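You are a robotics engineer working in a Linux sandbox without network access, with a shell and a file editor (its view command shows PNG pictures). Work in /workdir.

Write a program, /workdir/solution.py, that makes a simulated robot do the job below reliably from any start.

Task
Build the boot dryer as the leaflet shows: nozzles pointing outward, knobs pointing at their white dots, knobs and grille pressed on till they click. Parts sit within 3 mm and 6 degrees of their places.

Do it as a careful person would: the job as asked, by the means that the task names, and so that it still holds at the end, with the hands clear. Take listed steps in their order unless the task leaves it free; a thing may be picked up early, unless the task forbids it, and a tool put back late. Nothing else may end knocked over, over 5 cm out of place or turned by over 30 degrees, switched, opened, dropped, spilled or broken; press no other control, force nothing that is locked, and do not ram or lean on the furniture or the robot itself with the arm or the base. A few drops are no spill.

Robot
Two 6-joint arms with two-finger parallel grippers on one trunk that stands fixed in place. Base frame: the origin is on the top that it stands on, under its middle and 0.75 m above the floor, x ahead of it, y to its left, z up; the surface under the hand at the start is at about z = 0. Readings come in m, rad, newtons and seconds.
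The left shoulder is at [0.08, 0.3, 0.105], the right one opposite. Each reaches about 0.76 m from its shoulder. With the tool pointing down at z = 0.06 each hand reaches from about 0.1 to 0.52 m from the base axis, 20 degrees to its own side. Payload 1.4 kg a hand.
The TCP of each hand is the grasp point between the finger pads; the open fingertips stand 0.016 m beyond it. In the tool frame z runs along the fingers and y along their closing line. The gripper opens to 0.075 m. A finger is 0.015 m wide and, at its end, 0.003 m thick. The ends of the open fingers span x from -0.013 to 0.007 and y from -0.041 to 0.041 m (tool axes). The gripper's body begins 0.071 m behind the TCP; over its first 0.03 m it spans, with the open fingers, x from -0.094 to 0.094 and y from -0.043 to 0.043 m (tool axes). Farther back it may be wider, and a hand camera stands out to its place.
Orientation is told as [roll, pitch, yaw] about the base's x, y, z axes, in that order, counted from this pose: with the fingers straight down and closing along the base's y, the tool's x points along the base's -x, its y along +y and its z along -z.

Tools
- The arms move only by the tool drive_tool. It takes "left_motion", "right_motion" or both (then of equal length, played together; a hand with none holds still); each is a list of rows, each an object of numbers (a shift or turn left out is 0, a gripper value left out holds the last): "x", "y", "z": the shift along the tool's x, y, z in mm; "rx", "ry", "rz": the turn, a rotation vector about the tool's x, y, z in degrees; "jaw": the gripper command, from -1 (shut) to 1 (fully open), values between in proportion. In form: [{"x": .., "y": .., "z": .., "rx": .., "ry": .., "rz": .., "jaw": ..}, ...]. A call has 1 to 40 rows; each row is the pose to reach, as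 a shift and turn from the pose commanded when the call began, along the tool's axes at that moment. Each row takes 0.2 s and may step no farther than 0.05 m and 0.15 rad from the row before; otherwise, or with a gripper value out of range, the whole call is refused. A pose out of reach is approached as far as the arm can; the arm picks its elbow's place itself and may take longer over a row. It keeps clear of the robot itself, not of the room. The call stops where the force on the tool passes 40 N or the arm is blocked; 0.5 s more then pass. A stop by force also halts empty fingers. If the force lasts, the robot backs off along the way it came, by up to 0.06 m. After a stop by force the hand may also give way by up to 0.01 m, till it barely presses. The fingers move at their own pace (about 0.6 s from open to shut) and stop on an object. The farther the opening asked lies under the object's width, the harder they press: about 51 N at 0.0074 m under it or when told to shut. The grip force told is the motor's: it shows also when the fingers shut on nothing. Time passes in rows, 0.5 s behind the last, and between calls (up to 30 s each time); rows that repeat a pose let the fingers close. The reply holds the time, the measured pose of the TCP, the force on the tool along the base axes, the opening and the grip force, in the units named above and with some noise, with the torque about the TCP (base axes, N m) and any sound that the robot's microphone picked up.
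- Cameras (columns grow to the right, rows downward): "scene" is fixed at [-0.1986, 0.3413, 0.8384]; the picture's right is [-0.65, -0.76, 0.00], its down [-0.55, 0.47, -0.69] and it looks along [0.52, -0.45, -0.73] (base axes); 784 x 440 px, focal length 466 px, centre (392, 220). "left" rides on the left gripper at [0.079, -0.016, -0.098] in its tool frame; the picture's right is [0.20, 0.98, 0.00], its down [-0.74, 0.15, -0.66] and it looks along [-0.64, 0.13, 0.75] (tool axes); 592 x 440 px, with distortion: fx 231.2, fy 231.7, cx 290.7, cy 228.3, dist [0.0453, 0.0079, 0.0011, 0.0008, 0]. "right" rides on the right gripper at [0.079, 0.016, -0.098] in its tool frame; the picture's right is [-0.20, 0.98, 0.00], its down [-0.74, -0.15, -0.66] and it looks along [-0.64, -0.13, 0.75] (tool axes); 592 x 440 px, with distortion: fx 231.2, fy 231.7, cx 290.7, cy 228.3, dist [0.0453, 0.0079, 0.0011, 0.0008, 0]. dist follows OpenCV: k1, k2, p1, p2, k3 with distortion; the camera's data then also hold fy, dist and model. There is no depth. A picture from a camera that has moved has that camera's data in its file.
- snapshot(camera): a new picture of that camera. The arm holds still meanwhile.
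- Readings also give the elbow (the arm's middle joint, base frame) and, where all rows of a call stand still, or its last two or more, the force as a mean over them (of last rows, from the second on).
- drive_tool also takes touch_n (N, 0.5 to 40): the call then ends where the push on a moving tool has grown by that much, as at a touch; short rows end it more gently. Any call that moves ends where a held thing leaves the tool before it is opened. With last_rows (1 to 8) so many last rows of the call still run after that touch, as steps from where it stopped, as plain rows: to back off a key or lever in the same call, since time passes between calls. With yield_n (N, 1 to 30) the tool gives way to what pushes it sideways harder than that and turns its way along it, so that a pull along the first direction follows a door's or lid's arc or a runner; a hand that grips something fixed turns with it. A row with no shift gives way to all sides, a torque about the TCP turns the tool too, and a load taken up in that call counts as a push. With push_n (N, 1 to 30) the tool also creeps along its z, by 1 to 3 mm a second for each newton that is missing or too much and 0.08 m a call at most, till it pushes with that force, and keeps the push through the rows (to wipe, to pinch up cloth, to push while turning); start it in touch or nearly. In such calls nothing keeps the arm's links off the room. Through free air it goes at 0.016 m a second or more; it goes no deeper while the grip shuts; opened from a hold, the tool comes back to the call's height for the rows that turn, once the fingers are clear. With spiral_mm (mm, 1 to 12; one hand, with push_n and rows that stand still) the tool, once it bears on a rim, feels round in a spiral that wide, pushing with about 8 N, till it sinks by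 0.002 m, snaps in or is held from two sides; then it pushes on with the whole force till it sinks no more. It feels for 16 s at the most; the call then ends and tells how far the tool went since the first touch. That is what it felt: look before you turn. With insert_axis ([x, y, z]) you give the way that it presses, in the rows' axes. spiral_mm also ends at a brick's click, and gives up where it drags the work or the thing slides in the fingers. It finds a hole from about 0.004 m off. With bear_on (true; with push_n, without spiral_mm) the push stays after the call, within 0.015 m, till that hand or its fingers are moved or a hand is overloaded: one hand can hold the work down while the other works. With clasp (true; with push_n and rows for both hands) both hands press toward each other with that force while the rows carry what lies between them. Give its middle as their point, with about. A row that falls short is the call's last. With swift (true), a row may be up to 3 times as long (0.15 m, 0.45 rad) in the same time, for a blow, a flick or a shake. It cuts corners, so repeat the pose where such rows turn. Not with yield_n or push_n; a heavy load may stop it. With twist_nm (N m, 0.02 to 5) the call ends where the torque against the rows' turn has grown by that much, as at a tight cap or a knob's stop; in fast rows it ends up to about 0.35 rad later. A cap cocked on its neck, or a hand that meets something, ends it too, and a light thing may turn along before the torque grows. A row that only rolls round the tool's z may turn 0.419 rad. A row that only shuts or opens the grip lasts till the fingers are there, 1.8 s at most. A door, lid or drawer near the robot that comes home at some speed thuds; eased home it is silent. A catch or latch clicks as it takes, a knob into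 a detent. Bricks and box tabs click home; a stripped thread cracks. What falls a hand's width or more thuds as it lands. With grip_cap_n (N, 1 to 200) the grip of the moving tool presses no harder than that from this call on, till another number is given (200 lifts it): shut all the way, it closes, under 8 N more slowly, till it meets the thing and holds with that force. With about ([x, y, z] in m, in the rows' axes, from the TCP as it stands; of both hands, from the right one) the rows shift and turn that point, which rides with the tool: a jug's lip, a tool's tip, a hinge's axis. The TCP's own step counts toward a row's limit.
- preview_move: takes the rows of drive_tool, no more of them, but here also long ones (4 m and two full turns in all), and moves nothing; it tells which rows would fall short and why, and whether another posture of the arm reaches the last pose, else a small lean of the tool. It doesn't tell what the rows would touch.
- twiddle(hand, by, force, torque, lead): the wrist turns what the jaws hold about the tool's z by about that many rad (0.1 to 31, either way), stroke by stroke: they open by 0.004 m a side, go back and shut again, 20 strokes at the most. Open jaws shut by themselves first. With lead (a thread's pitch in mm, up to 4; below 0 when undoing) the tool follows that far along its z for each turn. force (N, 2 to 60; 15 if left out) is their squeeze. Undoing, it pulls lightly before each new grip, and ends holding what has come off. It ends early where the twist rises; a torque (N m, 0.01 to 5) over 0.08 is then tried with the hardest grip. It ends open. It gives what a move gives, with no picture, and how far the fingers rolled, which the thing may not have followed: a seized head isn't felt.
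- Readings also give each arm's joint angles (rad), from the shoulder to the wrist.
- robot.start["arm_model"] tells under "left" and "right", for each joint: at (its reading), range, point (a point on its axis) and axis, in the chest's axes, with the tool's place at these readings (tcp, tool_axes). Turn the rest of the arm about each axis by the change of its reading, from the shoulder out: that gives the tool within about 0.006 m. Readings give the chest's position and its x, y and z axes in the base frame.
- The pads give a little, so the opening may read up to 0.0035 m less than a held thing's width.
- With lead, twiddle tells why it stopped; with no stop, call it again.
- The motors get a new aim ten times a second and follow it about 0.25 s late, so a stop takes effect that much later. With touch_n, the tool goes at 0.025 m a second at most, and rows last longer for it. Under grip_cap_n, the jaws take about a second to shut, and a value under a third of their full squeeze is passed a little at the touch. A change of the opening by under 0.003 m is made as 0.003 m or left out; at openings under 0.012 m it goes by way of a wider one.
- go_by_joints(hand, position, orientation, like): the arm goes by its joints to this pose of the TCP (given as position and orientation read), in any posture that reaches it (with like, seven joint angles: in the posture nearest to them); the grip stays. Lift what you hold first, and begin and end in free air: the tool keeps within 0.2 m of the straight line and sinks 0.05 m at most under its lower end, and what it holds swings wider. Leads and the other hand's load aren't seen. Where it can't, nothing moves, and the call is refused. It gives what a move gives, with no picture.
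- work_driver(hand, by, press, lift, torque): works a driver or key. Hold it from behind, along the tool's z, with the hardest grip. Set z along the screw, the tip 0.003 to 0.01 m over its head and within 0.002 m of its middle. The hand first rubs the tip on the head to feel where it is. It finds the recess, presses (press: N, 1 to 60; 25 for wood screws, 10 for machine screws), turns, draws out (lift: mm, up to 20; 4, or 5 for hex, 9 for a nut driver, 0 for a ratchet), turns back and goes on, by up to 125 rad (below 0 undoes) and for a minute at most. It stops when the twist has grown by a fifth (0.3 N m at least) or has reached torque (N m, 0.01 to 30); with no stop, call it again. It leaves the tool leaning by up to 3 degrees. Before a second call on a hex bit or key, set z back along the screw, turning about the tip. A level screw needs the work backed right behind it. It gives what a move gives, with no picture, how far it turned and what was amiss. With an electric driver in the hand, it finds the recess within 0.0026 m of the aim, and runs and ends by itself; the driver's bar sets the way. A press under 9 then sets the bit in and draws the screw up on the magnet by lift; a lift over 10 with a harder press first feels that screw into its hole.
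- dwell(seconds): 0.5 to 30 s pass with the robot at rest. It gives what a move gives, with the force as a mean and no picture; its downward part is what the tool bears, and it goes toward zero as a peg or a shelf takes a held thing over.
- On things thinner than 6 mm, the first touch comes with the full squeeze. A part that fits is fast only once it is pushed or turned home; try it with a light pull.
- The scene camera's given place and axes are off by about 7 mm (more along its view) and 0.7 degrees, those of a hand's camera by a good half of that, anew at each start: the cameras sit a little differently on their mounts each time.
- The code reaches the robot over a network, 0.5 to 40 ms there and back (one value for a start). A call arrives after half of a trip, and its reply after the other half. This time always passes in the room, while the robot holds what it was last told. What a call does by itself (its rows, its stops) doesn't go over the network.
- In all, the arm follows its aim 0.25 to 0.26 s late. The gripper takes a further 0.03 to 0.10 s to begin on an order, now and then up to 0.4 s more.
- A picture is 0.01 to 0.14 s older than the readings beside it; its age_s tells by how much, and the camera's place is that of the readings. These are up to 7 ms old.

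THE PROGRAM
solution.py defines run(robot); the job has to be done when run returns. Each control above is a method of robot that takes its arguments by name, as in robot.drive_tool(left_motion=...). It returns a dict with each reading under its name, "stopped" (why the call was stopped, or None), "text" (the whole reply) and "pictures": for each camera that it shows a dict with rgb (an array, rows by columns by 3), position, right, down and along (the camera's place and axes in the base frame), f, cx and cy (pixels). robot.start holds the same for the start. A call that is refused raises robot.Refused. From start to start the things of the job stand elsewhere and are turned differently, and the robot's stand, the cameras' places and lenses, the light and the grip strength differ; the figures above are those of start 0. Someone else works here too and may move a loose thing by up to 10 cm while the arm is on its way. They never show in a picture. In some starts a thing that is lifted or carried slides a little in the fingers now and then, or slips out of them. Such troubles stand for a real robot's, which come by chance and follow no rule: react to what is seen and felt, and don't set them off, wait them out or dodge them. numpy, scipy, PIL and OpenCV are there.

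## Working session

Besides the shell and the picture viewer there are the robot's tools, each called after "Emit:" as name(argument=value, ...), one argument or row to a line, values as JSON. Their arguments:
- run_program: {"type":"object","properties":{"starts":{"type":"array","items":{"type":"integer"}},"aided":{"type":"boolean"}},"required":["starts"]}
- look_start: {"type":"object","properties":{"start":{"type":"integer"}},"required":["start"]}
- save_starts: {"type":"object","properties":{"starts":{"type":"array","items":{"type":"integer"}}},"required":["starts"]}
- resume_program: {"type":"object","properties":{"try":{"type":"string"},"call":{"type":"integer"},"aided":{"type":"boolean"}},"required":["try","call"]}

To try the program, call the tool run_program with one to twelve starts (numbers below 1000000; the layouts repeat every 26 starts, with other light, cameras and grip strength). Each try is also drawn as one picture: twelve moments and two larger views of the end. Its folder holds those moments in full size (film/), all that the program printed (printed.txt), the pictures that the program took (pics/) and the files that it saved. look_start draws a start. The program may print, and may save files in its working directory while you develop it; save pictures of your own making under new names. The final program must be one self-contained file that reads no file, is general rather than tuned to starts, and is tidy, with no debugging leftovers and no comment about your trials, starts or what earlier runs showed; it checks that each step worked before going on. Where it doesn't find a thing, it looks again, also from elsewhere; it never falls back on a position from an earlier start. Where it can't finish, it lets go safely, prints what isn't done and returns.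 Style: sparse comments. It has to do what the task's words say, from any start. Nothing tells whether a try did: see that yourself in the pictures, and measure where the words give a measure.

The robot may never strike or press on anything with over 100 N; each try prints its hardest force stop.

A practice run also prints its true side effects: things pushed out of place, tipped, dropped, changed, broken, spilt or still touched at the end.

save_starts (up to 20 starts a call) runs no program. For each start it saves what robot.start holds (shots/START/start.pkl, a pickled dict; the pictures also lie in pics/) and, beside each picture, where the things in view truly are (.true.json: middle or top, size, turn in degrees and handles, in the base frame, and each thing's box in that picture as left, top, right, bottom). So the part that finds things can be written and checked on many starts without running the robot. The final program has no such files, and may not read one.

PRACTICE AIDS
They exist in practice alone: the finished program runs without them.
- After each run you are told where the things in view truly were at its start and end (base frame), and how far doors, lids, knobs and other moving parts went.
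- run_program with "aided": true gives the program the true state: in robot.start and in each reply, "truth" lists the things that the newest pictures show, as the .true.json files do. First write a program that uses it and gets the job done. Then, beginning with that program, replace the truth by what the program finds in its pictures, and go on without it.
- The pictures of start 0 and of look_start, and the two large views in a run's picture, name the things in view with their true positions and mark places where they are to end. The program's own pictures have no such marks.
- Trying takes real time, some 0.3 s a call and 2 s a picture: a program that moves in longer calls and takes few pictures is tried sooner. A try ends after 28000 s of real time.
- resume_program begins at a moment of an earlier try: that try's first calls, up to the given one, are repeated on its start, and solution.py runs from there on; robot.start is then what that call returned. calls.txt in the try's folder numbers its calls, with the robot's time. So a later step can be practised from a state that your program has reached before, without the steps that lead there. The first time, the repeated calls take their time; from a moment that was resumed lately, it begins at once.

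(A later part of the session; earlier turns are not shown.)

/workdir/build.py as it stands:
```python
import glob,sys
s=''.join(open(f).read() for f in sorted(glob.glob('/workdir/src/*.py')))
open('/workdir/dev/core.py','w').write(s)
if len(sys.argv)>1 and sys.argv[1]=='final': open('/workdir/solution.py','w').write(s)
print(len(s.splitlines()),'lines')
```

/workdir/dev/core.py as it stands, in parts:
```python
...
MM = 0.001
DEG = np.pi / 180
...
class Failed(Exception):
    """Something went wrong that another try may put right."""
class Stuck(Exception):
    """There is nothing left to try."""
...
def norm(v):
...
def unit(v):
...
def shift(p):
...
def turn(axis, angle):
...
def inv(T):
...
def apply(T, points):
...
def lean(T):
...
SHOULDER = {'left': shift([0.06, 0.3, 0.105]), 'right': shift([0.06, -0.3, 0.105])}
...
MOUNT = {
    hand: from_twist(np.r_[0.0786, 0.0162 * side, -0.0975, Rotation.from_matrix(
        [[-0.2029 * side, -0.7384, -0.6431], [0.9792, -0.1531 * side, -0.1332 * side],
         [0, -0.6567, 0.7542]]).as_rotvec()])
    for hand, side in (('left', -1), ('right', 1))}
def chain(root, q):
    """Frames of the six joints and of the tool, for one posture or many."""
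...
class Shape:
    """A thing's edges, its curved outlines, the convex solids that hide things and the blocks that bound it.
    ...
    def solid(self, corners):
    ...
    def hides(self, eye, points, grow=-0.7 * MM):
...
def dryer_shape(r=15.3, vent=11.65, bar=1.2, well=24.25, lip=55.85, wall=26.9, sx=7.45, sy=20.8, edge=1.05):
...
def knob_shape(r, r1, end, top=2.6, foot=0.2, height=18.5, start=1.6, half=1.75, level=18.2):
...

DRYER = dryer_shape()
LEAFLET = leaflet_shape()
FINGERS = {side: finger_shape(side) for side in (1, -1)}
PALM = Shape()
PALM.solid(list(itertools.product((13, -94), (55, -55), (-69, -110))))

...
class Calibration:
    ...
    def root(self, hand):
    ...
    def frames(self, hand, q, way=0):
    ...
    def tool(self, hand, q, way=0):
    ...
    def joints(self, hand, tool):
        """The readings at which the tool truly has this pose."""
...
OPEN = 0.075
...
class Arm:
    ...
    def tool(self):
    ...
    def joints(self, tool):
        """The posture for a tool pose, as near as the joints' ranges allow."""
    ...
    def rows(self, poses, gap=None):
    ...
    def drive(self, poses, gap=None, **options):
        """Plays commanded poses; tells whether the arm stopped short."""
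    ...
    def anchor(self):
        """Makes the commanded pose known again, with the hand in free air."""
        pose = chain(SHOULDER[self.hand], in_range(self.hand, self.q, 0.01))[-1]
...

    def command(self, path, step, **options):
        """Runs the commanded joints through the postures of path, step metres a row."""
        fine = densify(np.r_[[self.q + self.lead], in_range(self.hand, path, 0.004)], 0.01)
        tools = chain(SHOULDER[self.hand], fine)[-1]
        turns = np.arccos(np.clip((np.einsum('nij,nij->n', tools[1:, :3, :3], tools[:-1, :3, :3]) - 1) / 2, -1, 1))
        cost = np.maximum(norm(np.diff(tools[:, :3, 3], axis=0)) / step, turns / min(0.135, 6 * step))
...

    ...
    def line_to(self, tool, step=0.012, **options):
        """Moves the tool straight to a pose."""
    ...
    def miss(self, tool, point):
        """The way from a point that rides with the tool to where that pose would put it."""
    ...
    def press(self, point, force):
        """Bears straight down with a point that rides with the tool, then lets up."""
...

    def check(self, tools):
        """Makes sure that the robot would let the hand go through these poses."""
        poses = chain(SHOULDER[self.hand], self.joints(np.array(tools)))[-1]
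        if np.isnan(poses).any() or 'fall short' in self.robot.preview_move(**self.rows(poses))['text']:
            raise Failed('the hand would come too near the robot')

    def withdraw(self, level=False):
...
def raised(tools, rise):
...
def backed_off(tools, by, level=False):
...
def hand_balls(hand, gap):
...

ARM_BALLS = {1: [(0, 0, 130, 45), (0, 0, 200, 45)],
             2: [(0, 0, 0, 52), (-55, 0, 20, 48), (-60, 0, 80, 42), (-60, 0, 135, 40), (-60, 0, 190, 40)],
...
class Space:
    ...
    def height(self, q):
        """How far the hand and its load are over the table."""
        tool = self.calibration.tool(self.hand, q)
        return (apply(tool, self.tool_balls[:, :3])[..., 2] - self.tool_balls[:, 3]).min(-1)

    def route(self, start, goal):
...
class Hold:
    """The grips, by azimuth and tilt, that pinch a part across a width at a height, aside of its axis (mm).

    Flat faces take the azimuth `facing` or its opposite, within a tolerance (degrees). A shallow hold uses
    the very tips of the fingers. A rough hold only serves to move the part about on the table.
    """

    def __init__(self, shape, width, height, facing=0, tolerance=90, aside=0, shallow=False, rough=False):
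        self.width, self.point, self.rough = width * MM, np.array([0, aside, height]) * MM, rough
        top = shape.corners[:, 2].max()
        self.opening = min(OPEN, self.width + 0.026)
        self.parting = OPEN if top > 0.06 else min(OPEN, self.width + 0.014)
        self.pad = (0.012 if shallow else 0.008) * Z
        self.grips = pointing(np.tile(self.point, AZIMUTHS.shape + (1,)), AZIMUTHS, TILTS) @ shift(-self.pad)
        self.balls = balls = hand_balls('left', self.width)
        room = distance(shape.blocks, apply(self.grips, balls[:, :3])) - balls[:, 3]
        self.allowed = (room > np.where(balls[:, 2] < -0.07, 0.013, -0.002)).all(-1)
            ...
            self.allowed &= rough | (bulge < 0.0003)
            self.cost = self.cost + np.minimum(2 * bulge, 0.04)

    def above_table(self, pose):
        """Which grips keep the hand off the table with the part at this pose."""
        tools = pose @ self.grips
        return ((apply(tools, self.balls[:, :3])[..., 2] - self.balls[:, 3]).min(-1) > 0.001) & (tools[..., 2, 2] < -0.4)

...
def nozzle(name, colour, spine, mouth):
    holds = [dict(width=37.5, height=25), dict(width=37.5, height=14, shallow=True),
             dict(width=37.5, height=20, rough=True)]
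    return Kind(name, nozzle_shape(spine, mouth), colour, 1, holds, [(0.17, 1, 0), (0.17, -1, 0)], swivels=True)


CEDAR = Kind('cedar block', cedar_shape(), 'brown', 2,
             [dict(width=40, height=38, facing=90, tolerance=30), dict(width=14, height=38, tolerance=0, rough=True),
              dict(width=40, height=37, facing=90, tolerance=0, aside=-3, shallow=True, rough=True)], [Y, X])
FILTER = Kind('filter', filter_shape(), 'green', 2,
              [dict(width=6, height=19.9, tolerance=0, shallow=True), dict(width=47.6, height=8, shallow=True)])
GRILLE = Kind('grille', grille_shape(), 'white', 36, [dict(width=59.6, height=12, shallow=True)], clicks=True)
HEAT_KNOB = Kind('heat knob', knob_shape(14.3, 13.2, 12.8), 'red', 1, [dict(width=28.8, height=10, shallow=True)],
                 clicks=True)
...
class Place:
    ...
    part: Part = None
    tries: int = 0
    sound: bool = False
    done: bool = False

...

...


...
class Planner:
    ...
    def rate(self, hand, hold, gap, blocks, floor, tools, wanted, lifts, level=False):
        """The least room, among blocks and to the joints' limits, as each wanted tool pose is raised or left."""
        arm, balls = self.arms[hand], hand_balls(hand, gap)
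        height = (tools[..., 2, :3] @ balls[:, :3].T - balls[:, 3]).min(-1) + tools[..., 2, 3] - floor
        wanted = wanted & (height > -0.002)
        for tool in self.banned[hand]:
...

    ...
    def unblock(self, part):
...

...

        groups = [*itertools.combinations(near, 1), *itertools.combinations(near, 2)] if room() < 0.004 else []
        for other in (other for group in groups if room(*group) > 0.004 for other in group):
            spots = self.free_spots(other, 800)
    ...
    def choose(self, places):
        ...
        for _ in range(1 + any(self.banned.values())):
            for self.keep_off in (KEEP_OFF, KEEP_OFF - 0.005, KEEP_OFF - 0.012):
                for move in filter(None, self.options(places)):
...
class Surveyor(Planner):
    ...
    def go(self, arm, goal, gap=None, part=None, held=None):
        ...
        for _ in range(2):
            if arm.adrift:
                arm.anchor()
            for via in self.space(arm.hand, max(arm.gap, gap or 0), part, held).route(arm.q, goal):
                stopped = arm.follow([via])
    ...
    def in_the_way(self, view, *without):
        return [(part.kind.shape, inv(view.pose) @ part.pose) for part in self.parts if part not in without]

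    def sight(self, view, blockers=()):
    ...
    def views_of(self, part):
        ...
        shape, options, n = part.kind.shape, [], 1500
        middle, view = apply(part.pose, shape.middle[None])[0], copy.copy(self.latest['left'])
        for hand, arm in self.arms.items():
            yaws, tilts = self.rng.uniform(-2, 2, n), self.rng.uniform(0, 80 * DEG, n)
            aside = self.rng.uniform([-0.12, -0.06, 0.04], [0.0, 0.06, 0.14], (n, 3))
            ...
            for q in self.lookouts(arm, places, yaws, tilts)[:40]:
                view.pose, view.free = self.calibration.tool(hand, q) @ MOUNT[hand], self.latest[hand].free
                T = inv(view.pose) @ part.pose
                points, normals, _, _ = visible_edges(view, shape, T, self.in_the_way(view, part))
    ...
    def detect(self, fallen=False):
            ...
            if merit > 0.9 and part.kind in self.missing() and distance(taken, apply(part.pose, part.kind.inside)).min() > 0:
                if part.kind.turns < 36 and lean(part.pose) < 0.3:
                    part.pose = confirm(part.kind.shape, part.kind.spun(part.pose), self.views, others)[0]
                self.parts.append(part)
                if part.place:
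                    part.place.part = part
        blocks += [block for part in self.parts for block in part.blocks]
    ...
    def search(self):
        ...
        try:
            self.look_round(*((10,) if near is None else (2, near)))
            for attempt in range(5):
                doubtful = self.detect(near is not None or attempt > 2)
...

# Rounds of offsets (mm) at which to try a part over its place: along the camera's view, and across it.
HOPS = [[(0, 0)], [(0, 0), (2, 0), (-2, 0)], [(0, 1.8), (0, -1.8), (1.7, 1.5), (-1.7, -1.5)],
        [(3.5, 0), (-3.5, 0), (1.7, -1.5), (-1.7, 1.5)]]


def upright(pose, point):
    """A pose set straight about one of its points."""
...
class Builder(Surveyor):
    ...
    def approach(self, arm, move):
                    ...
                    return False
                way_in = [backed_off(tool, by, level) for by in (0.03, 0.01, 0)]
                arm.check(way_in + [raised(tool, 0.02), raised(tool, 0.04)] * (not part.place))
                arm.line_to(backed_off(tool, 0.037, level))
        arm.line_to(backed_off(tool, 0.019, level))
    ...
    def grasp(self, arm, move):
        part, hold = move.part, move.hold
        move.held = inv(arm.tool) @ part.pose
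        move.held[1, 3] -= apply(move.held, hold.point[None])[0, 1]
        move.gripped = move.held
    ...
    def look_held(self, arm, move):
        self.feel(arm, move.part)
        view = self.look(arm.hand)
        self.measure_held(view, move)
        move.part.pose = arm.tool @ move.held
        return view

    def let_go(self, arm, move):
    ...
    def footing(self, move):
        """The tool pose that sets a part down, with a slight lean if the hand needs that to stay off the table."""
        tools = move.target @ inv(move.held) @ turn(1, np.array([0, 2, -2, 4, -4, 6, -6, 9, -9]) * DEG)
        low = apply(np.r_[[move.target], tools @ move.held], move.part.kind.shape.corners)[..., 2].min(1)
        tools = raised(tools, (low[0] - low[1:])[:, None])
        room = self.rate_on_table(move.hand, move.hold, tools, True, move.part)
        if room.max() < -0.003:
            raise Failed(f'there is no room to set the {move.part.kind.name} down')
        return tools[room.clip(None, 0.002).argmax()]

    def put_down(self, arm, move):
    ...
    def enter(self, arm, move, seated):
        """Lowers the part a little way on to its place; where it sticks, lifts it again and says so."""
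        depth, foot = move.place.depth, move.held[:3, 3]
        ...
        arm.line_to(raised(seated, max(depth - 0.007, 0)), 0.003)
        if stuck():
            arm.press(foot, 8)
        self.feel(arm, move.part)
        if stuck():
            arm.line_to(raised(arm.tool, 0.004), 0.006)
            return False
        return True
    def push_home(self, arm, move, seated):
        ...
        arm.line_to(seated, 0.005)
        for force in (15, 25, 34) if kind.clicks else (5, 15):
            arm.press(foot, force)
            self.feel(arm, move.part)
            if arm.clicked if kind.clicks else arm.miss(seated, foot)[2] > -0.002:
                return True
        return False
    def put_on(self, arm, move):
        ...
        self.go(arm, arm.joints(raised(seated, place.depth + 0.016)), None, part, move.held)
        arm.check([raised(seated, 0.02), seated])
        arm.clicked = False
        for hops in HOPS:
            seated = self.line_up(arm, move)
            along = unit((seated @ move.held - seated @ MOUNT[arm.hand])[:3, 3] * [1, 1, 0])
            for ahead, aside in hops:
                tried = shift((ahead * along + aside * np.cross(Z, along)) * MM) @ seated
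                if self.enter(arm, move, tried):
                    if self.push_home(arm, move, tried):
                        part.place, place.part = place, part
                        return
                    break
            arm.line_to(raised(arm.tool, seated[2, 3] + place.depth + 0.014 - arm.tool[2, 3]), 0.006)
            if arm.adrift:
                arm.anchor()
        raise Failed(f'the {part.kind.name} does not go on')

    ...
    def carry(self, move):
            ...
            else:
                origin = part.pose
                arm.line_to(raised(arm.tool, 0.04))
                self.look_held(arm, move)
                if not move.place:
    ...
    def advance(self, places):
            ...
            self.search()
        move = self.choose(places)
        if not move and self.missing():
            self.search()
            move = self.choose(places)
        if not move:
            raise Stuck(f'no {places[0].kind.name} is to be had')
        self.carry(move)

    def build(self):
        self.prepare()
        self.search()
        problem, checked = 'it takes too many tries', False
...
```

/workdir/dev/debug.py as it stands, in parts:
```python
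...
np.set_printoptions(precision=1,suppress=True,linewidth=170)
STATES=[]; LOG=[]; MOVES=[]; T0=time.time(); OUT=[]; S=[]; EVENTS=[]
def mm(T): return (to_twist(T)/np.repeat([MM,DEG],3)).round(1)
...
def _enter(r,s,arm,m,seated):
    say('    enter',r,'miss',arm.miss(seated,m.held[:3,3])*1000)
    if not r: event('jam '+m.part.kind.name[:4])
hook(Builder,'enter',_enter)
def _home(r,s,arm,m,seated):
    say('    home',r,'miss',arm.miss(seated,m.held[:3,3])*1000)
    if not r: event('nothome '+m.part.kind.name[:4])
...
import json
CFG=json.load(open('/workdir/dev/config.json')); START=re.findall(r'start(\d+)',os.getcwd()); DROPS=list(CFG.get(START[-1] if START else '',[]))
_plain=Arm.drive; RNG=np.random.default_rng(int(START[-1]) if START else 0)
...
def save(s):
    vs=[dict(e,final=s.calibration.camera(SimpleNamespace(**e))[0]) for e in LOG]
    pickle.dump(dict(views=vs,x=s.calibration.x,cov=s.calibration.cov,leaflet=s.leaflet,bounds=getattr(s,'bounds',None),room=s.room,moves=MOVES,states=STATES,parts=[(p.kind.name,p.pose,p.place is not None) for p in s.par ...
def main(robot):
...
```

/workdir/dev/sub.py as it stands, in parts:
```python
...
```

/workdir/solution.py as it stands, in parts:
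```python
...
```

```bash
cd /workdir/dev; cp -r ../src /tmp/src_backup_ctx8; python3 - <<'EOF'
from sub import sub
# shapes that hide things
sub('10','''PALM = Shape()
PALM.solid(list(itertools.product((13, -94), (55, -55), (-69, -110))))''','''PALM = screen((13, -94), (55, -55), (-69, -110))
UPPER_ARM = screen((32, -32), (36, -36), (-30, 150))
FOOT_PLATE = screen((28, -28), (95, -95), (-65, -45))''')
sub('10','''DRYER = dryer_shape()''','''def screen(*spans):
    """A box on the robot that only matters for what it hides."""
    s = Shape()
    s.solid(list(itertools.product(*spans)))
    return s


DRYER = dryer_shape()''')
sub('80','''        return [(part.kind.shape, inv(view.pose) @ part.pose) for part in self.parts if part not in without]
''','''        things = [(part.kind.shape, part.pose) for part in self.parts if part not in without]
        if view.camera in self.arms:
            things += [(FOOT_PLATE, self.calibration.root(view.camera)),
                       (UPPER_ARM, self.calibration.frames(view.camera, view.q)[1])]
        return [(shape, inv(view.pose) @ pose) for shape, pose in things]
''')
sub('80','''        middle, view = apply(part.pose, shape.middle[None])[0], copy.copy(self.latest['left'])
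        for hand, arm in self.arms.items():
''','''        middle = apply(part.pose, shape.middle[None])[0]
        for hand, arm in self.arms.items():
            view = copy.copy(self.latest[hand])
''')
sub('80','''                view.pose, view.free = self.calibration.tool(hand, q) @ MOUNT[hand], self.latest[hand].free
''','''                view.pose, view.q = self.calibration.tool(hand, q) @ MOUNT[hand], q
''')
# arm
sub('40','''        """Runs the commanded joints through the postures of path, step metres a row."""
''','''        """Runs the commanded joints through the postures of path, step metres a row."""
        if self.adrift:
            self.anchor()
''')
sub('40','''        """Makes the commanded pose known again, with the hand in free air."""''','''        """Makes the commanded pose known again."""''')
sub('80','''            if arm.adrift:
                arm.anchor()
            for via''','''            for via''')
sub('40','''    def check(self, tools):
        """Makes sure that the robot would let the hand go through these poses."""
        poses = chain(SHOULDER[self.hand], self.joints(np.array(tools)))[-1]
        if np.isnan(poses).any() or 'fall short' in self.robot.preview_move(**self.rows(poses))['text']:
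            raise Failed('the hand would come too near the robot')
''','''    def feel_round(self):
        """Lets the wrist seek the hole in a spiral, bearing down lightly."""
        self.drive([self.aim] * 2, push_n=8, spiral_mm=4, insert_axis=(-self.read[2, :3]).tolist())
        self.aim = self.read

    def allows(self, *tools):
        """Whether the robot would let the hand go through these poses."""
        poses = chain(SHOULDER[self.hand], self.joints(np.array(tools)))[-1]
        return not np.isnan(poses).any() and 'fall short' not in self.robot.preview_move(**self.rows(poses))['text']
''')
# palm margin over the floor
sub('50','''ARM_BALLS = {''','''def lowest(tools, balls):
    """The height of the hand's lowest point, with more to spare under the palm than under the fingers."""
    radii = balls[:, 3] + 0.011 * (balls[:, 2] < -0.07)
    return (tools[..., 2, :3] @ balls[:, :3].T - radii).min(-1) + tools[..., 2, 3]


ARM_BALLS = {''')
sub('50','''        tool = self.calibration.tool(self.hand, q)
        return (apply(tool, self.tool_balls[:, :3])[..., 2] - self.tool_balls[:, 3]).min(-1)
''','''        return lowest(self.calibration.tool(self.hand, q), self.tool_balls)
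''')
sub('65','''        arm, balls = self.arms[hand], hand_balls(hand, gap)
        height = (tools[..., 2, :3] @ balls[:, :3].T - balls[:, 3]).min(-1) + tools[..., 2, 3] - floor
''','''        arm, height = self.arms[hand], lowest(tools, hand_balls(hand, gap)) - floor
''')
sub('60','''        return ((apply(tools, self.balls[:, :3])[..., 2] - self.balls[:, 3]).min(-1) > 0.001) & (tools[..., 2, 2] < -0.4)''',
'''        return (lowest(tools, hand_balls('left', self.width)) > 0.001) & (tools[..., 2, 2] < -0.4)''')
# holds
sub('60','''    """The grips, by azimuth and tilt, that pinch a part across a width at a height, aside of its axis (mm).

    Flat faces take the azimuth `facing` or its opposite, within a tolerance (degrees). A shallow hold uses
    the very tips of the fingers. A rough hold only serves to move the part about on the table.
    """

    def __init__(self, shape, width, height, facing=0, tolerance=90, aside=0, shallow=False, rough=False):
        self.width, self.point, self.rough = width * MM, np.array([0, aside, height]) * MM, rough
        top = shape.corners[:, 2].max()
        self.opening = min(OPEN, self.width + 0.026)
''','''    """The grips, by azimuth and tilt, that pinch a part across a width at a height, aside of its axis (mm).

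    Flat faces take the azimuth `facing` or its opposite, within a tolerance (degrees). A shallow hold uses
    the very tips of the fingers. A rough hold only serves to move the part about on the table. With a cant
    the fingers lean across their closing line and rock the part over as they shut.
    """

    def __init__(self, shape, width, height, facing=0, tolerance=90, aside=0, cant=0, shallow=False, rough=False):
        self.width, self.point, self.rough = width * MM, np.array([0, aside, height]) * MM, rough
        top = shape.corners[:, 2].max()
        self.opening = min(OPEN, self.width + (0.017 if cant else 0.026))
''')
sub('60','''        self.balls = balls = hand_balls('left', self.width)
''','''        balls = hand_balls('left', self.width)
''')
sub('60','''            self.cost = self.cost + np.minimum(2 * bulge, 0.04)
''','''            self.cost = self.cost + np.minimum(2 * bulge, 0.04)
        self.rock = shift(self.point) @ turn(0, cant * DEG) @ shift(-self.point)
        self.grips = self.rock @ self.grips
''')
sub('60','''             dict(width=37.5, height=20, rough=True)]''','''             dict(width=37.5, height=20, rough=True), dict(width=37, height=38, tolerance=40, rough=True)]''')
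sub('60','''             [dict(width=40, height=38, facing=90, tolerance=30), dict(width=14, height=38, tolerance=0, rough=True),
              dict(width=40, height=37''','''             [dict(width=40, height=38, facing=90, tolerance=30),
              *(dict(width=14, height=38, tolerance=0, cant=cant, shallow=True, rough=True) for cant in (0, 16, -16)),
              dict(width=40, height=37''')
sub('60','knob_shape(14.3, 13.2, 12.8)','knob_shape(14.5, 13.4, 12.8)')
sub('90','''        move.held = inv(arm.tool) @ part.pose
''','''        move.held = inv(arm.tool) @ part.pose @ hold.rock
''')
sub('90','''                way_in = [backed_off(tool, by, level) for by in (0.03, 0.01, 0)]
                arm.check(way_in + [raised(tool, 0.02), raised(tool, 0.04)] * (not part.place))
''','''                if not arm.allows(*(backed_off(tool, by, level) for by in (0.03, 0.01, -0.005))):
                    raise Failed('the hand would come too near the robot')
''')
sub('90','''                origin = part.pose
                arm.line_to(raised(arm.tool, 0.04))
''','''                origin, lifted = part.pose, raised(arm.tool, 0.04)
                arm.line_to(lifted if arm.allows(lifted) else backed_off(arm.tool, 0.04))
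''')
# footing
sub('90','''        """The tool pose that sets a part down, with a slight lean if the hand needs that to stay off the table."""
        tools = move.target @ inv(move.held) @ turn(1, np.array([0, 2, -2, 4, -4, 6, -6, 9, -9]) * DEG)
        low = apply(np.r_[[move.target], tools @ move.held], move.part.kind.shape.corners)[..., 2].min(1)
        tools = raised(tools, (low[0] - low[1:])[:, None])
        room = self.rate_on_table(move.hand, move.hold, tools, True, move.part)
        if room.max() < -0.003:
            raise Failed(f'there is no room to set the {move.part.kind.name} down')
        return tools[room.clip(None, 0.002).argmax()]
''','''        """The tool pose that sets a part down, leaning or a little high if the hand needs that to clear the table."""
        leans = np.array([0, 2, -2, 4, -4, 6, -6, 9, -9]) * DEG
        tools = move.target @ inv(move.held) @ turn(1, leans)
        low = apply(np.r_[[move.target], tools @ move.held], move.part.kind.shape.corners)[..., 2].min(1)
        tools = raised(tools, (low[0] - low[1:])[:, None])
        fall = (0.001 - lowest(tools, hand_balls(move.hand, move.hold.opening))).clip(0)
        tools = raised(tools, fall[:, None])
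        room = self.rate_on_table(move.hand, move.hold, tools, fall < 0.015, move.part)
        if room.max() < -0.003:
            raise Failed(f'there is no room to set the {move.part.kind.name} down')
        return tools[np.argmax(room.clip(None, 0.001) - fall - 0.015 * np.abs(leans))]
''')
# entering
sub('90','''# Rounds of offsets (mm) at which to try a part over its place: along the camera's view, and across it.
HOPS = [[(0, 0)], [(0, 0), (2, 0), (-2, 0)], [(0, 1.8), (0, -1.8), (1.7, 1.5), (-1.7, -1.5)],
        [(3.5, 0), (-3.5, 0), (1.7, -1.5), (-1.7, 1.5)]]


''','')
sub('90','''        """Lowers the part a little way on to its place; where it sticks, lifts it again and says so."""''',
'''        """Lowers the part a little way on to its place; gives the tool's pose for its seat, or None where it sticks."""''')
sub('90','''        self.feel(arm, move.part)
        if stuck():
            arm.line_to(raised(arm.tool, 0.004), 0.006)
            return False
        return True
''','''        if stuck():
            arm.feel_round()
            seated = shift(arm.miss(seated, foot) * [-1, -1, 0]) @ seated
        self.feel(arm, move.part)
        return None if stuck() else seated
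''')
sub('90','''        for force in (15, 25, 34) if kind.clicks else (5, 15):
            arm.press(foot, force)
            self.feel(arm, move.part)
            if arm.clicked if kind.clicks else arm.miss(seated, foot)[2] > -0.002:
''','''        for force in (15, 25, 34) if kind.clicks else (5, 15):
            arm.press(foot, force)
            self.feel(arm, move.part)
            if arm.clicked if kind.clicks else arm.miss(seated, foot)[2] > (-0.002 if force < 10 else -0.004):
''')
sub('90','''        arm.check([raised(seated, 0.02), seated])
        arm.clicked = False
        for hops in HOPS:
            seated = self.line_up(arm, move)
            along = unit((seated @ move.held - seated @ MOUNT[arm.hand])[:3, 3] * [1, 1, 0])
            for ahead, aside in hops:
                tried = shift((ahead * along + aside * np.cross(Z, along)) * MM) @ seated
                if self.enter(arm, move, tried):
                    if self.push_home(arm, move, tried):
                        part.place, place.part = place, part
                        return
                    break
            arm.line_to(raised(arm.tool, seated[2, 3] + place.depth + 0.014 - arm.tool[2, 3]), 0.006)
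            if arm.adrift:
                arm.anchor()
''','''        if not arm.allows(raised(seated, 0.02), raised(seated, -0.028 if part.kind.clicks else -0.008)):
            raise Failed('the hand would come too near the robot')
        arm.clicked = False
        for farther in (0, 0, 0.003, -0.003):
            seated = self.line_up(arm, move)
            view_line = unit((seated @ move.held - seated @ MOUNT[arm.hand])[:3, 3] * [1, 1, 0])
            entered = self.enter(arm, move, shift(farther * view_line) @ seated)
            if entered is not None and self.push_home(arm, move, entered):
                part.place, place.part = place, part
                return
            arm.line_to(raised(arm.tool, seated[2, 3] + place.depth + 0.014 - arm.tool[2, 3]), 0.006)
''')
# no move
sub('90','''        move = self.choose(places)
        if not move and self.missing():
            self.search()
            move = self.choose(places)
        if not move:
            raise Stuck(f'no {places[0].kind.name} is to be had')
        self.carry(move)
''','''        move = self.choose(places)
        if move:
            return self.carry(move)
        place = places[0]
        place.setbacks += 1
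        if place.setbacks > 3:
            raise Stuck(f'no {place.kind.name} is to be had')
        for part in [part for part in self.parts if part.kind is place.kind and not part.place]:
            self.lose(part, part.pose[:3, 3])
        self.search()
''')
sub('60','''    tries: int = 0
''','''    tries: int = 0
    setbacks: int = 0
''')
sub('65','''        groups = [*itertools.combinations(near, 1), *itertools.combinations(near, 2)] if room() < 0.004 else []
        for other in (other for group in groups if room(*group) > 0.004 for other in group):''','''        groups, gain = [*itertools.combinations(near, 1), *itertools.combinations(near, 2)], max(room(), 0) + 0.004
        for other in (other for group in groups if room(*group) > gain for other in group):''')
sub('65','''(KEEP_OFF, KEEP_OFF - 0.005, KEEP_OFF - 0.012)''','''KEEP_OFF - np.array([0, 5, 11, 17]) * MM''')
sub('80','''                if part.kind.turns < 36 and lean(part.pose) < 0.3:
                    part.pose = confirm(part.kind.shape, part.kind.spun(part.pose), self.views, others)[0]
''','''                if part.kind.turns < 36 and lean(part.pose) < 0.3:
                    part.pose = confirm(part.kind.shape, part.kind.spun(part.pose), self.views, others)[0]
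                elif part.kind.turns == 36 and lean(part.pose) > 0.3:
                    part.pose = part.pose @ turn(2, np.arctan2(-part.pose[2, 1], -part.pose[2, 0]))
''')
sub('80','''            self.look_round(*((10,) if near is None else (2, near)))
''','''            self.look_round(*((10,) if near is None else (3, near)))
            for part in [part for part in self.parts if near is not None and norm(part.pose[:3, 3] - near) < 0.3]:
                others = [(other.kind.shape, other.pose) for other in self.parts if other is not part]
                others.append((DRYER, self.calibration.dryer))
                if not part.place and 0 < confirm(part.kind.shape, [part.pose], self.views, others)[1] < 0.25:
                    self.parts.remove(part)
''')
sub('debug.py'.join(['/workdir/dev/','']),'''    say('    enter',r,'miss',arm.miss(seated,m.held[:3,3])*1000)
    if not r: event''','''    say('    enter',r is not None,'miss',arm.miss(seated,m.held[:3,3])*1000)
    if r is None: event''')
sub('/workdir/dev/debug.py','''hook(Builder,'enter',_enter)''','''hook(Builder,'enter',_enter)
hook(Arm,'feel_round',lambda r,arm: event('spiral '+str(((arm.tool[:3,3]-LAST['sp'])*1000).round().astype(int))),lambda arm: LAST.update(sp=arm.tool[:3,3]))
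hook(Surveyor,'search',lambda r,s: INITIAL or INITIAL.extend((p.kind.name,p.pose,False) for p in s.parts))''')
sub('/workdir/dev/debug.py','STATES=[];','INITIAL=[]; STATES=[];')
sub('/workdir/dev/debug.py','states=STATES,','states=STATES,initial=INITIAL,')
EOF
cd ..; python3 build.py; cd dev; cat > t61.py <<'EOF'
from load import *
import time
for r in sys.argv[1:]:
    s,d=restore(r); t=time.time()
    for k in range(3):
        m=s.choose(todo(s)); print(r,tell(s,m),f'{time.time()-t:.0f}s')
        if not m: break
        if m.part.kind is CEDAR:
            from guard import guard
            T=m.part.pose@m.grip; print('   guard',guard(m.hand,np.array([backed_off(T,b) for b in (0.03,0.01,0,-0.005)]+[overlook(T)]),m.hold.opening)[0])
        s.banned[m.hand].append(m.part.pose@m.grip)
EOF
python3 t61.py 027_start86 027_start78 027_start89 027_start80 027_start91
```

```text
2389 lines
027_start86 None 1s
027_start78 boot nozzle right relay to [ 282. -546.] tilt 42 hold 3 score 9 keep 17 3s
027_start78 boot nozzle right relay to [ 155. -593.] tilt -48 hold 3 score 9 keep 17 6s
027_start78 boot nozzle right relay to [ 308. -611.] tilt -30 hold 3 score 8 keep 17 10s
027_start89 cedar block right relay to [  36. -481.] tilt -20 hold 3 score 7 keep 17 4s
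   guard [12.9  5.6  2.1  0.4 25.6]
027_start89 cedar block right relay to [  29. -530.] tilt -39 hold 3 score 6 keep 12 8s
   guard [13.   7.1  5.1  4.1 28. ]
027_start89 cedar block right relay to [   7. -462.] tilt 0 hold 1 score 7 keep 0 13s
   guard [-16.9 -25.3 -28.7 -30.4   6.5]
027_start80 cedar block right relay to [  27. -148.] tilt 61 hold 2 score 6 keep 17 6s
   guard [111.7 109.2 107.5 106.9 130.2]
027_start80 cedar block left relay to [ 126. -153.] tilt 73 hold 2 score 5 keep 17 12s
   guard [141.3 134.4 131.  128.9 122.4]
027_start80 cedar block left relay to [  63. -155.] tilt -124 hold 3 score 5 keep 17 17s
   guard [55.  57.4 55.5 55.1 53.1]
027_start91 shoe nozzle right relay to [ 460. -578.] tilt 42 hold 1 score 32 keep 17 20s
027_start91 shoe nozzle right relay to [ 482. -562.] tilt 30 hold 0 score 31 keep 17 38s
027_start91 shoe nozzle right relay to [ 413. -589.] tilt 12 hold 0 score 29 keep 17 57s
```

```bash
cd /workdir/dev; python3 - <<'EOF'
from sub import sub
sub('60',"self.width, self.point, self.rough = width * MM, np.array([0, aside, height]) * MM, rough","self.width, self.point, self.rough = width * MM, np.array([0, aside, height]) * MM, rough\n        self.merit = 0.1 if cant else 0.2 if rough else 1")
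sub('65',"score[best] / (1 + 4 * hold.rough)","score[best] * hold.merit")
EOF
sed -i 's/self.merit = 0.1/self.liking = 0.1/' ../src/60_parts.py; sed -i 's/hold.merit,/hold.liking,/' ../src/65_scene.py; cd ..; python3 build.py; cd dev; mkdir -p layouts; cat > t62.py <<'EOF'
from load import *
import os,re
# layouts/N.pkl from runs
for r in runs('0[12]*')[::-1]+runs('0[3-9]*'):
    L=startof(r)%26; f=f'layouts/{L}.pkl'
    if os.path.exists(f) or int(r[:3])<15: continue
    try:
        s,d=offline(r,Builder); parts=d.get('initial')
        if not parts:
            t=open(f'../runs/{r}/debug.txt').read(); m=re.search(r'(\d+)s detect: missing \[\]',t)
            if not m: continue
            s.views=[d['views'][i] for i,e in enumerate(d['meta']) if e['t']<=int(m[1])+0.6]; s.detect(); parts=[(p.kind.name,p.pose,False) for p in s.parts]
        print(r,L,len(parts),flush=True)
        if len(parts)==19: pickle.dump((r,parts),open(f,'wb'))
    except Exception as e: print(r,repr(e)[:80])
EOF
python3 t62.py; cat > t63.py <<'EOF'
from load import *
from t14 import simulate
import os
Ls=sorted(int(f[:-4]) for f in os.listdir('layouts'))
for L in (Ls[int(sys.argv[1][1]):: 2] if sys.argv[1][0]=='h' else map(int,sys.argv[1:])):
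    r,parts=pickle.load(open(f'layouts/{L}.pkl','rb')); s,d=restore(r,parts); simulate(s,str(L))
EOF
(python3 t63.py h0 > /tmp/h0.txt 2>&1 &) ; timeout 500 python3 t63.py h1 > /tmp/h1.txt 2>&1; cat /tmp/h0.txt /tmp/h1.txt
```

```text
2390 lines
027_start91 13 19
027_start89 11 19
027_start86 8 19
027_start80 2 19
027_start78 0 19
020_start69 17 19
020_start67 15 19
020_start64 12 19
020_start62 10 19
020_start61 9 19
019_start5 5 19
019_start3 3 19
019_start18 18 19
019_start1 1 19
0: fiR-6 ceR>-6! ceR12 grR6 heR0 tiR0 drR0 drR0 drL24 drR30(6) aiR12 aiR24 aiL36 aiR36 exR24 exL48 boR42[30] boR@66 boR>48~ boR42[-10] boR@60 shR18[-60] shR@12[-10] shR@78 shL42 38s
2: ceL30 fiL>0 fiL0 grL12 heR12 tiR12 drL0 drR0 drL-6 drR>-36! drL0 aiL12 aiL12 aiR12 aiR12 exR24 exL24 boR>18 boR48[-30] boR@60 boL>-36 boL42 shL>18 shL24 shR24 62s
5: ceR30(-6) fiL6 grL12 heR-12 tiR18 drR6 drL0 drL0 drR-12 aiL12 aiL12 aiL12 aiL18 exL30 exR48 boR>6 boL42[-50] boR@60 boL>-42 boL42 shL36 shL18 39s
9: ceR36 fiR6 grR12 heR0 tiR6 drR0 drR0 drR0 drR0 aiR12 aiR18 aiL30 aiR42 exR18 exR42 boR24[80] boR@60[20] boR@72 boL>12 boR42 shR24[-50] shR@12[-10] shL@72 shR30 33s
11: ceR>-20~ ceR24 fiL6 grL12 heR6 tiR6 drR0 drL0 drR0 drL24(6) aiL12 aiR12 aiL18 aiR24 exR24 exL>-18 exL24 boL>-6 boL48[20] boL@66 boR>6 boR42 shR24 shR18 57s
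13: ceR24 fiR6 grR12 heR12 tiR0 drR0 drR0 drL-12 drR-12 aiR12 aiR18 aiR18 aiL24 exR48 exR48 boR>6 boR30[60] boL@96[20] boR@72 boL>-36 boR42 shR24[-60] shR@6[-20] shL@72 shR24 48s
1: ceL30 fiL6 grL12 heR18 tiR6 drL0 drL0 drR0 drR-6 aiL12 aiR18 aiL18 aiR-6 exL24 exR24 boL>6 boL48[30] boL@66 boR>0 boR48[-30] boR@60 shL30 shR30 47s
3: ceR24 fiL6 grL12 heR12 tiR12 drL6 drL-12 drR0 drL0 aiR12 aiL12 aiL18 aiR12 exL24 exR24 boR30[90] boL@54[10] boL@60 boL30[-100] boR@60[-10] boR@60 shR30 shL30 30s
8: ceR24 fiR-12 grR12 heR12 tiR18 drR0 drR0 drR0 drL-12 aiR18 aiR18 aiL24 aiR42 exR18 exL48 boR42[30] boR@66 NONE:boot nozzle[array([ 358., -717.])] shR24[-50] shR@12[-10] shL@78 shR30 28s
10: ceR12 fiL>-30 fiR6 grL18 heR12 tiR0 drL0 drL0 drR0 drR18 aiL18 aiL24 aiL48 aiR48 exR24 exL48 boR30[80] boL@66[20] boL@66 boL>12 boR42 shL>-30 shL42 shR24 39s
12: ceR24 fiR12 grR12 heR12 tiR12 drR0 drR0 drL-12 drL36(1) aiR12 aiR12 aiL24 aiR48 exR18 exR42 boR42[40] boL@90 boL>0 boR42 shR24[-40] shL@78 shR>18 shR18 41s
15: ceR>-12~ ceR12 fiL24 grL-12 heR12 tiR-6 drR0 drR0 drL0 drL6 aiL12 aiR12 aiR18 aiL48 exR18 exL>-12 exL18 boR>-30 boR42 boL>12 boL42 shL24 shR18 50s
18: ceR>-18 ceR42 fiL6 grL12 heR12 tiR12 drL0 drL0 drR0 drR-12 aiL18 aiL24 aiR24 aiR36 exL30 exL18 boL>-36 boL30[-80] boR@60[-20] boR@66 boR>-30~ boL42 shR36 shL18 49s
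```

```bash
cd /workdir; ls; ls dev src runs 2>/dev/null | head -150; cat build.py; cat dev/config.json; wc -l src/*.py
```

```text
build.py
d1
dev
pics
runs
shots
solution.py
src
start0
v
dev:
__pycache__
ba.py
ba2.py
ba3.py
ba4.py
config.json
core.py
debug.py
exp1.py
exp2.py
exp3.py
exp4.py
guard.py
guard_b.pkl
guard_in.pkl
guard_x.npy
kin.py
layouts
load.py
mont.py
mv.py
ov.py
prev_rows.pkl
shapes.py
show.py
show2.py
sub.py
sv.py
t1.py
t10.py
t11.py
t12.py
t13.py
t14.py
t15.py
t16.py
t17.py
t18.py
t19.py
t2.py
t20.py
t21.py
t22.py
t23.py
t24.py
t25.py
t26.py
t27.py
t28.py
t29.py
t3.py
t30.py
t31.py
t32.py
t33.py
t34.py
t35.py
t36.py
t37.py
t38.py
t39.py
t4.py
t40.py
t41.py
t42.py
t43.py
t44.py
t45.py
t46.py
t47.py
t48.py
t49.py
t5.py
t50.py
t51.py
t52.py
t53.py
t54.py
t55.py
t56.py
t57.py
t58.py
t59.py
t6.py
t60.py
t61.py
t62.py
t63.py
t7.py
vis.py
x.py
zoom.py

runs:
003_start1
004_start1
005_start1
006_start1
007_start1
008_start1
009_start1
010_start1
011_start0
011_start18
012_start27
012_start31
012_start34
012_start35
012_start36
012_start38
012_start39
012_start41
012_start43
012_start45
013_start1
014_start1
015_start1
015_start18
015_start3
015_start5
016_start1
016_start18
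016_start3
016_start5
017_start1
017_start3
018_start1
019_start1
019_start18
019_start3
019_start5
020_start52
020_start54
020_start60
020_start61
020_start62
020_start63
020_start64
020_start65
020_start67
020_start69
021_start63
022_start63
023_start65
024_start65
025_start0
026_start0
027_start78
027_start80
import glob,sys
s=''.join(open(f).read() for f in sorted(glob.glob('/workdir/src/*.py')))
open('/workdir/dev/core.py','w').write(s)
if len(sys.argv)>1 and sys.argv[1]=='final': open('/workdir/solution.py','w').write(s)
print(len(s.splitlines()),'lines')
{"78":["boot"],"80":["cedar"],"86":["shoe"],"89":["extension"],"91":["air tube"],"93":["drip","boot"],"81":["cedar","shoe"],"84":["heat","air tube"],"88":["grille","extension"],"94":["filter","shoe"]}
   177 src/00_head.py
   292 src/10_shapes.py
   245 src/20_vision.py
   119 src/30_calibration.py
   172 src/40_arm.py
   130 src/50_space.py
   168 src/60_parts.py
   266 src/65_scene.py
   144 src/70_finding.py
   350 src/80_survey.py
   327 src/90_builder.py
  2390 total
```

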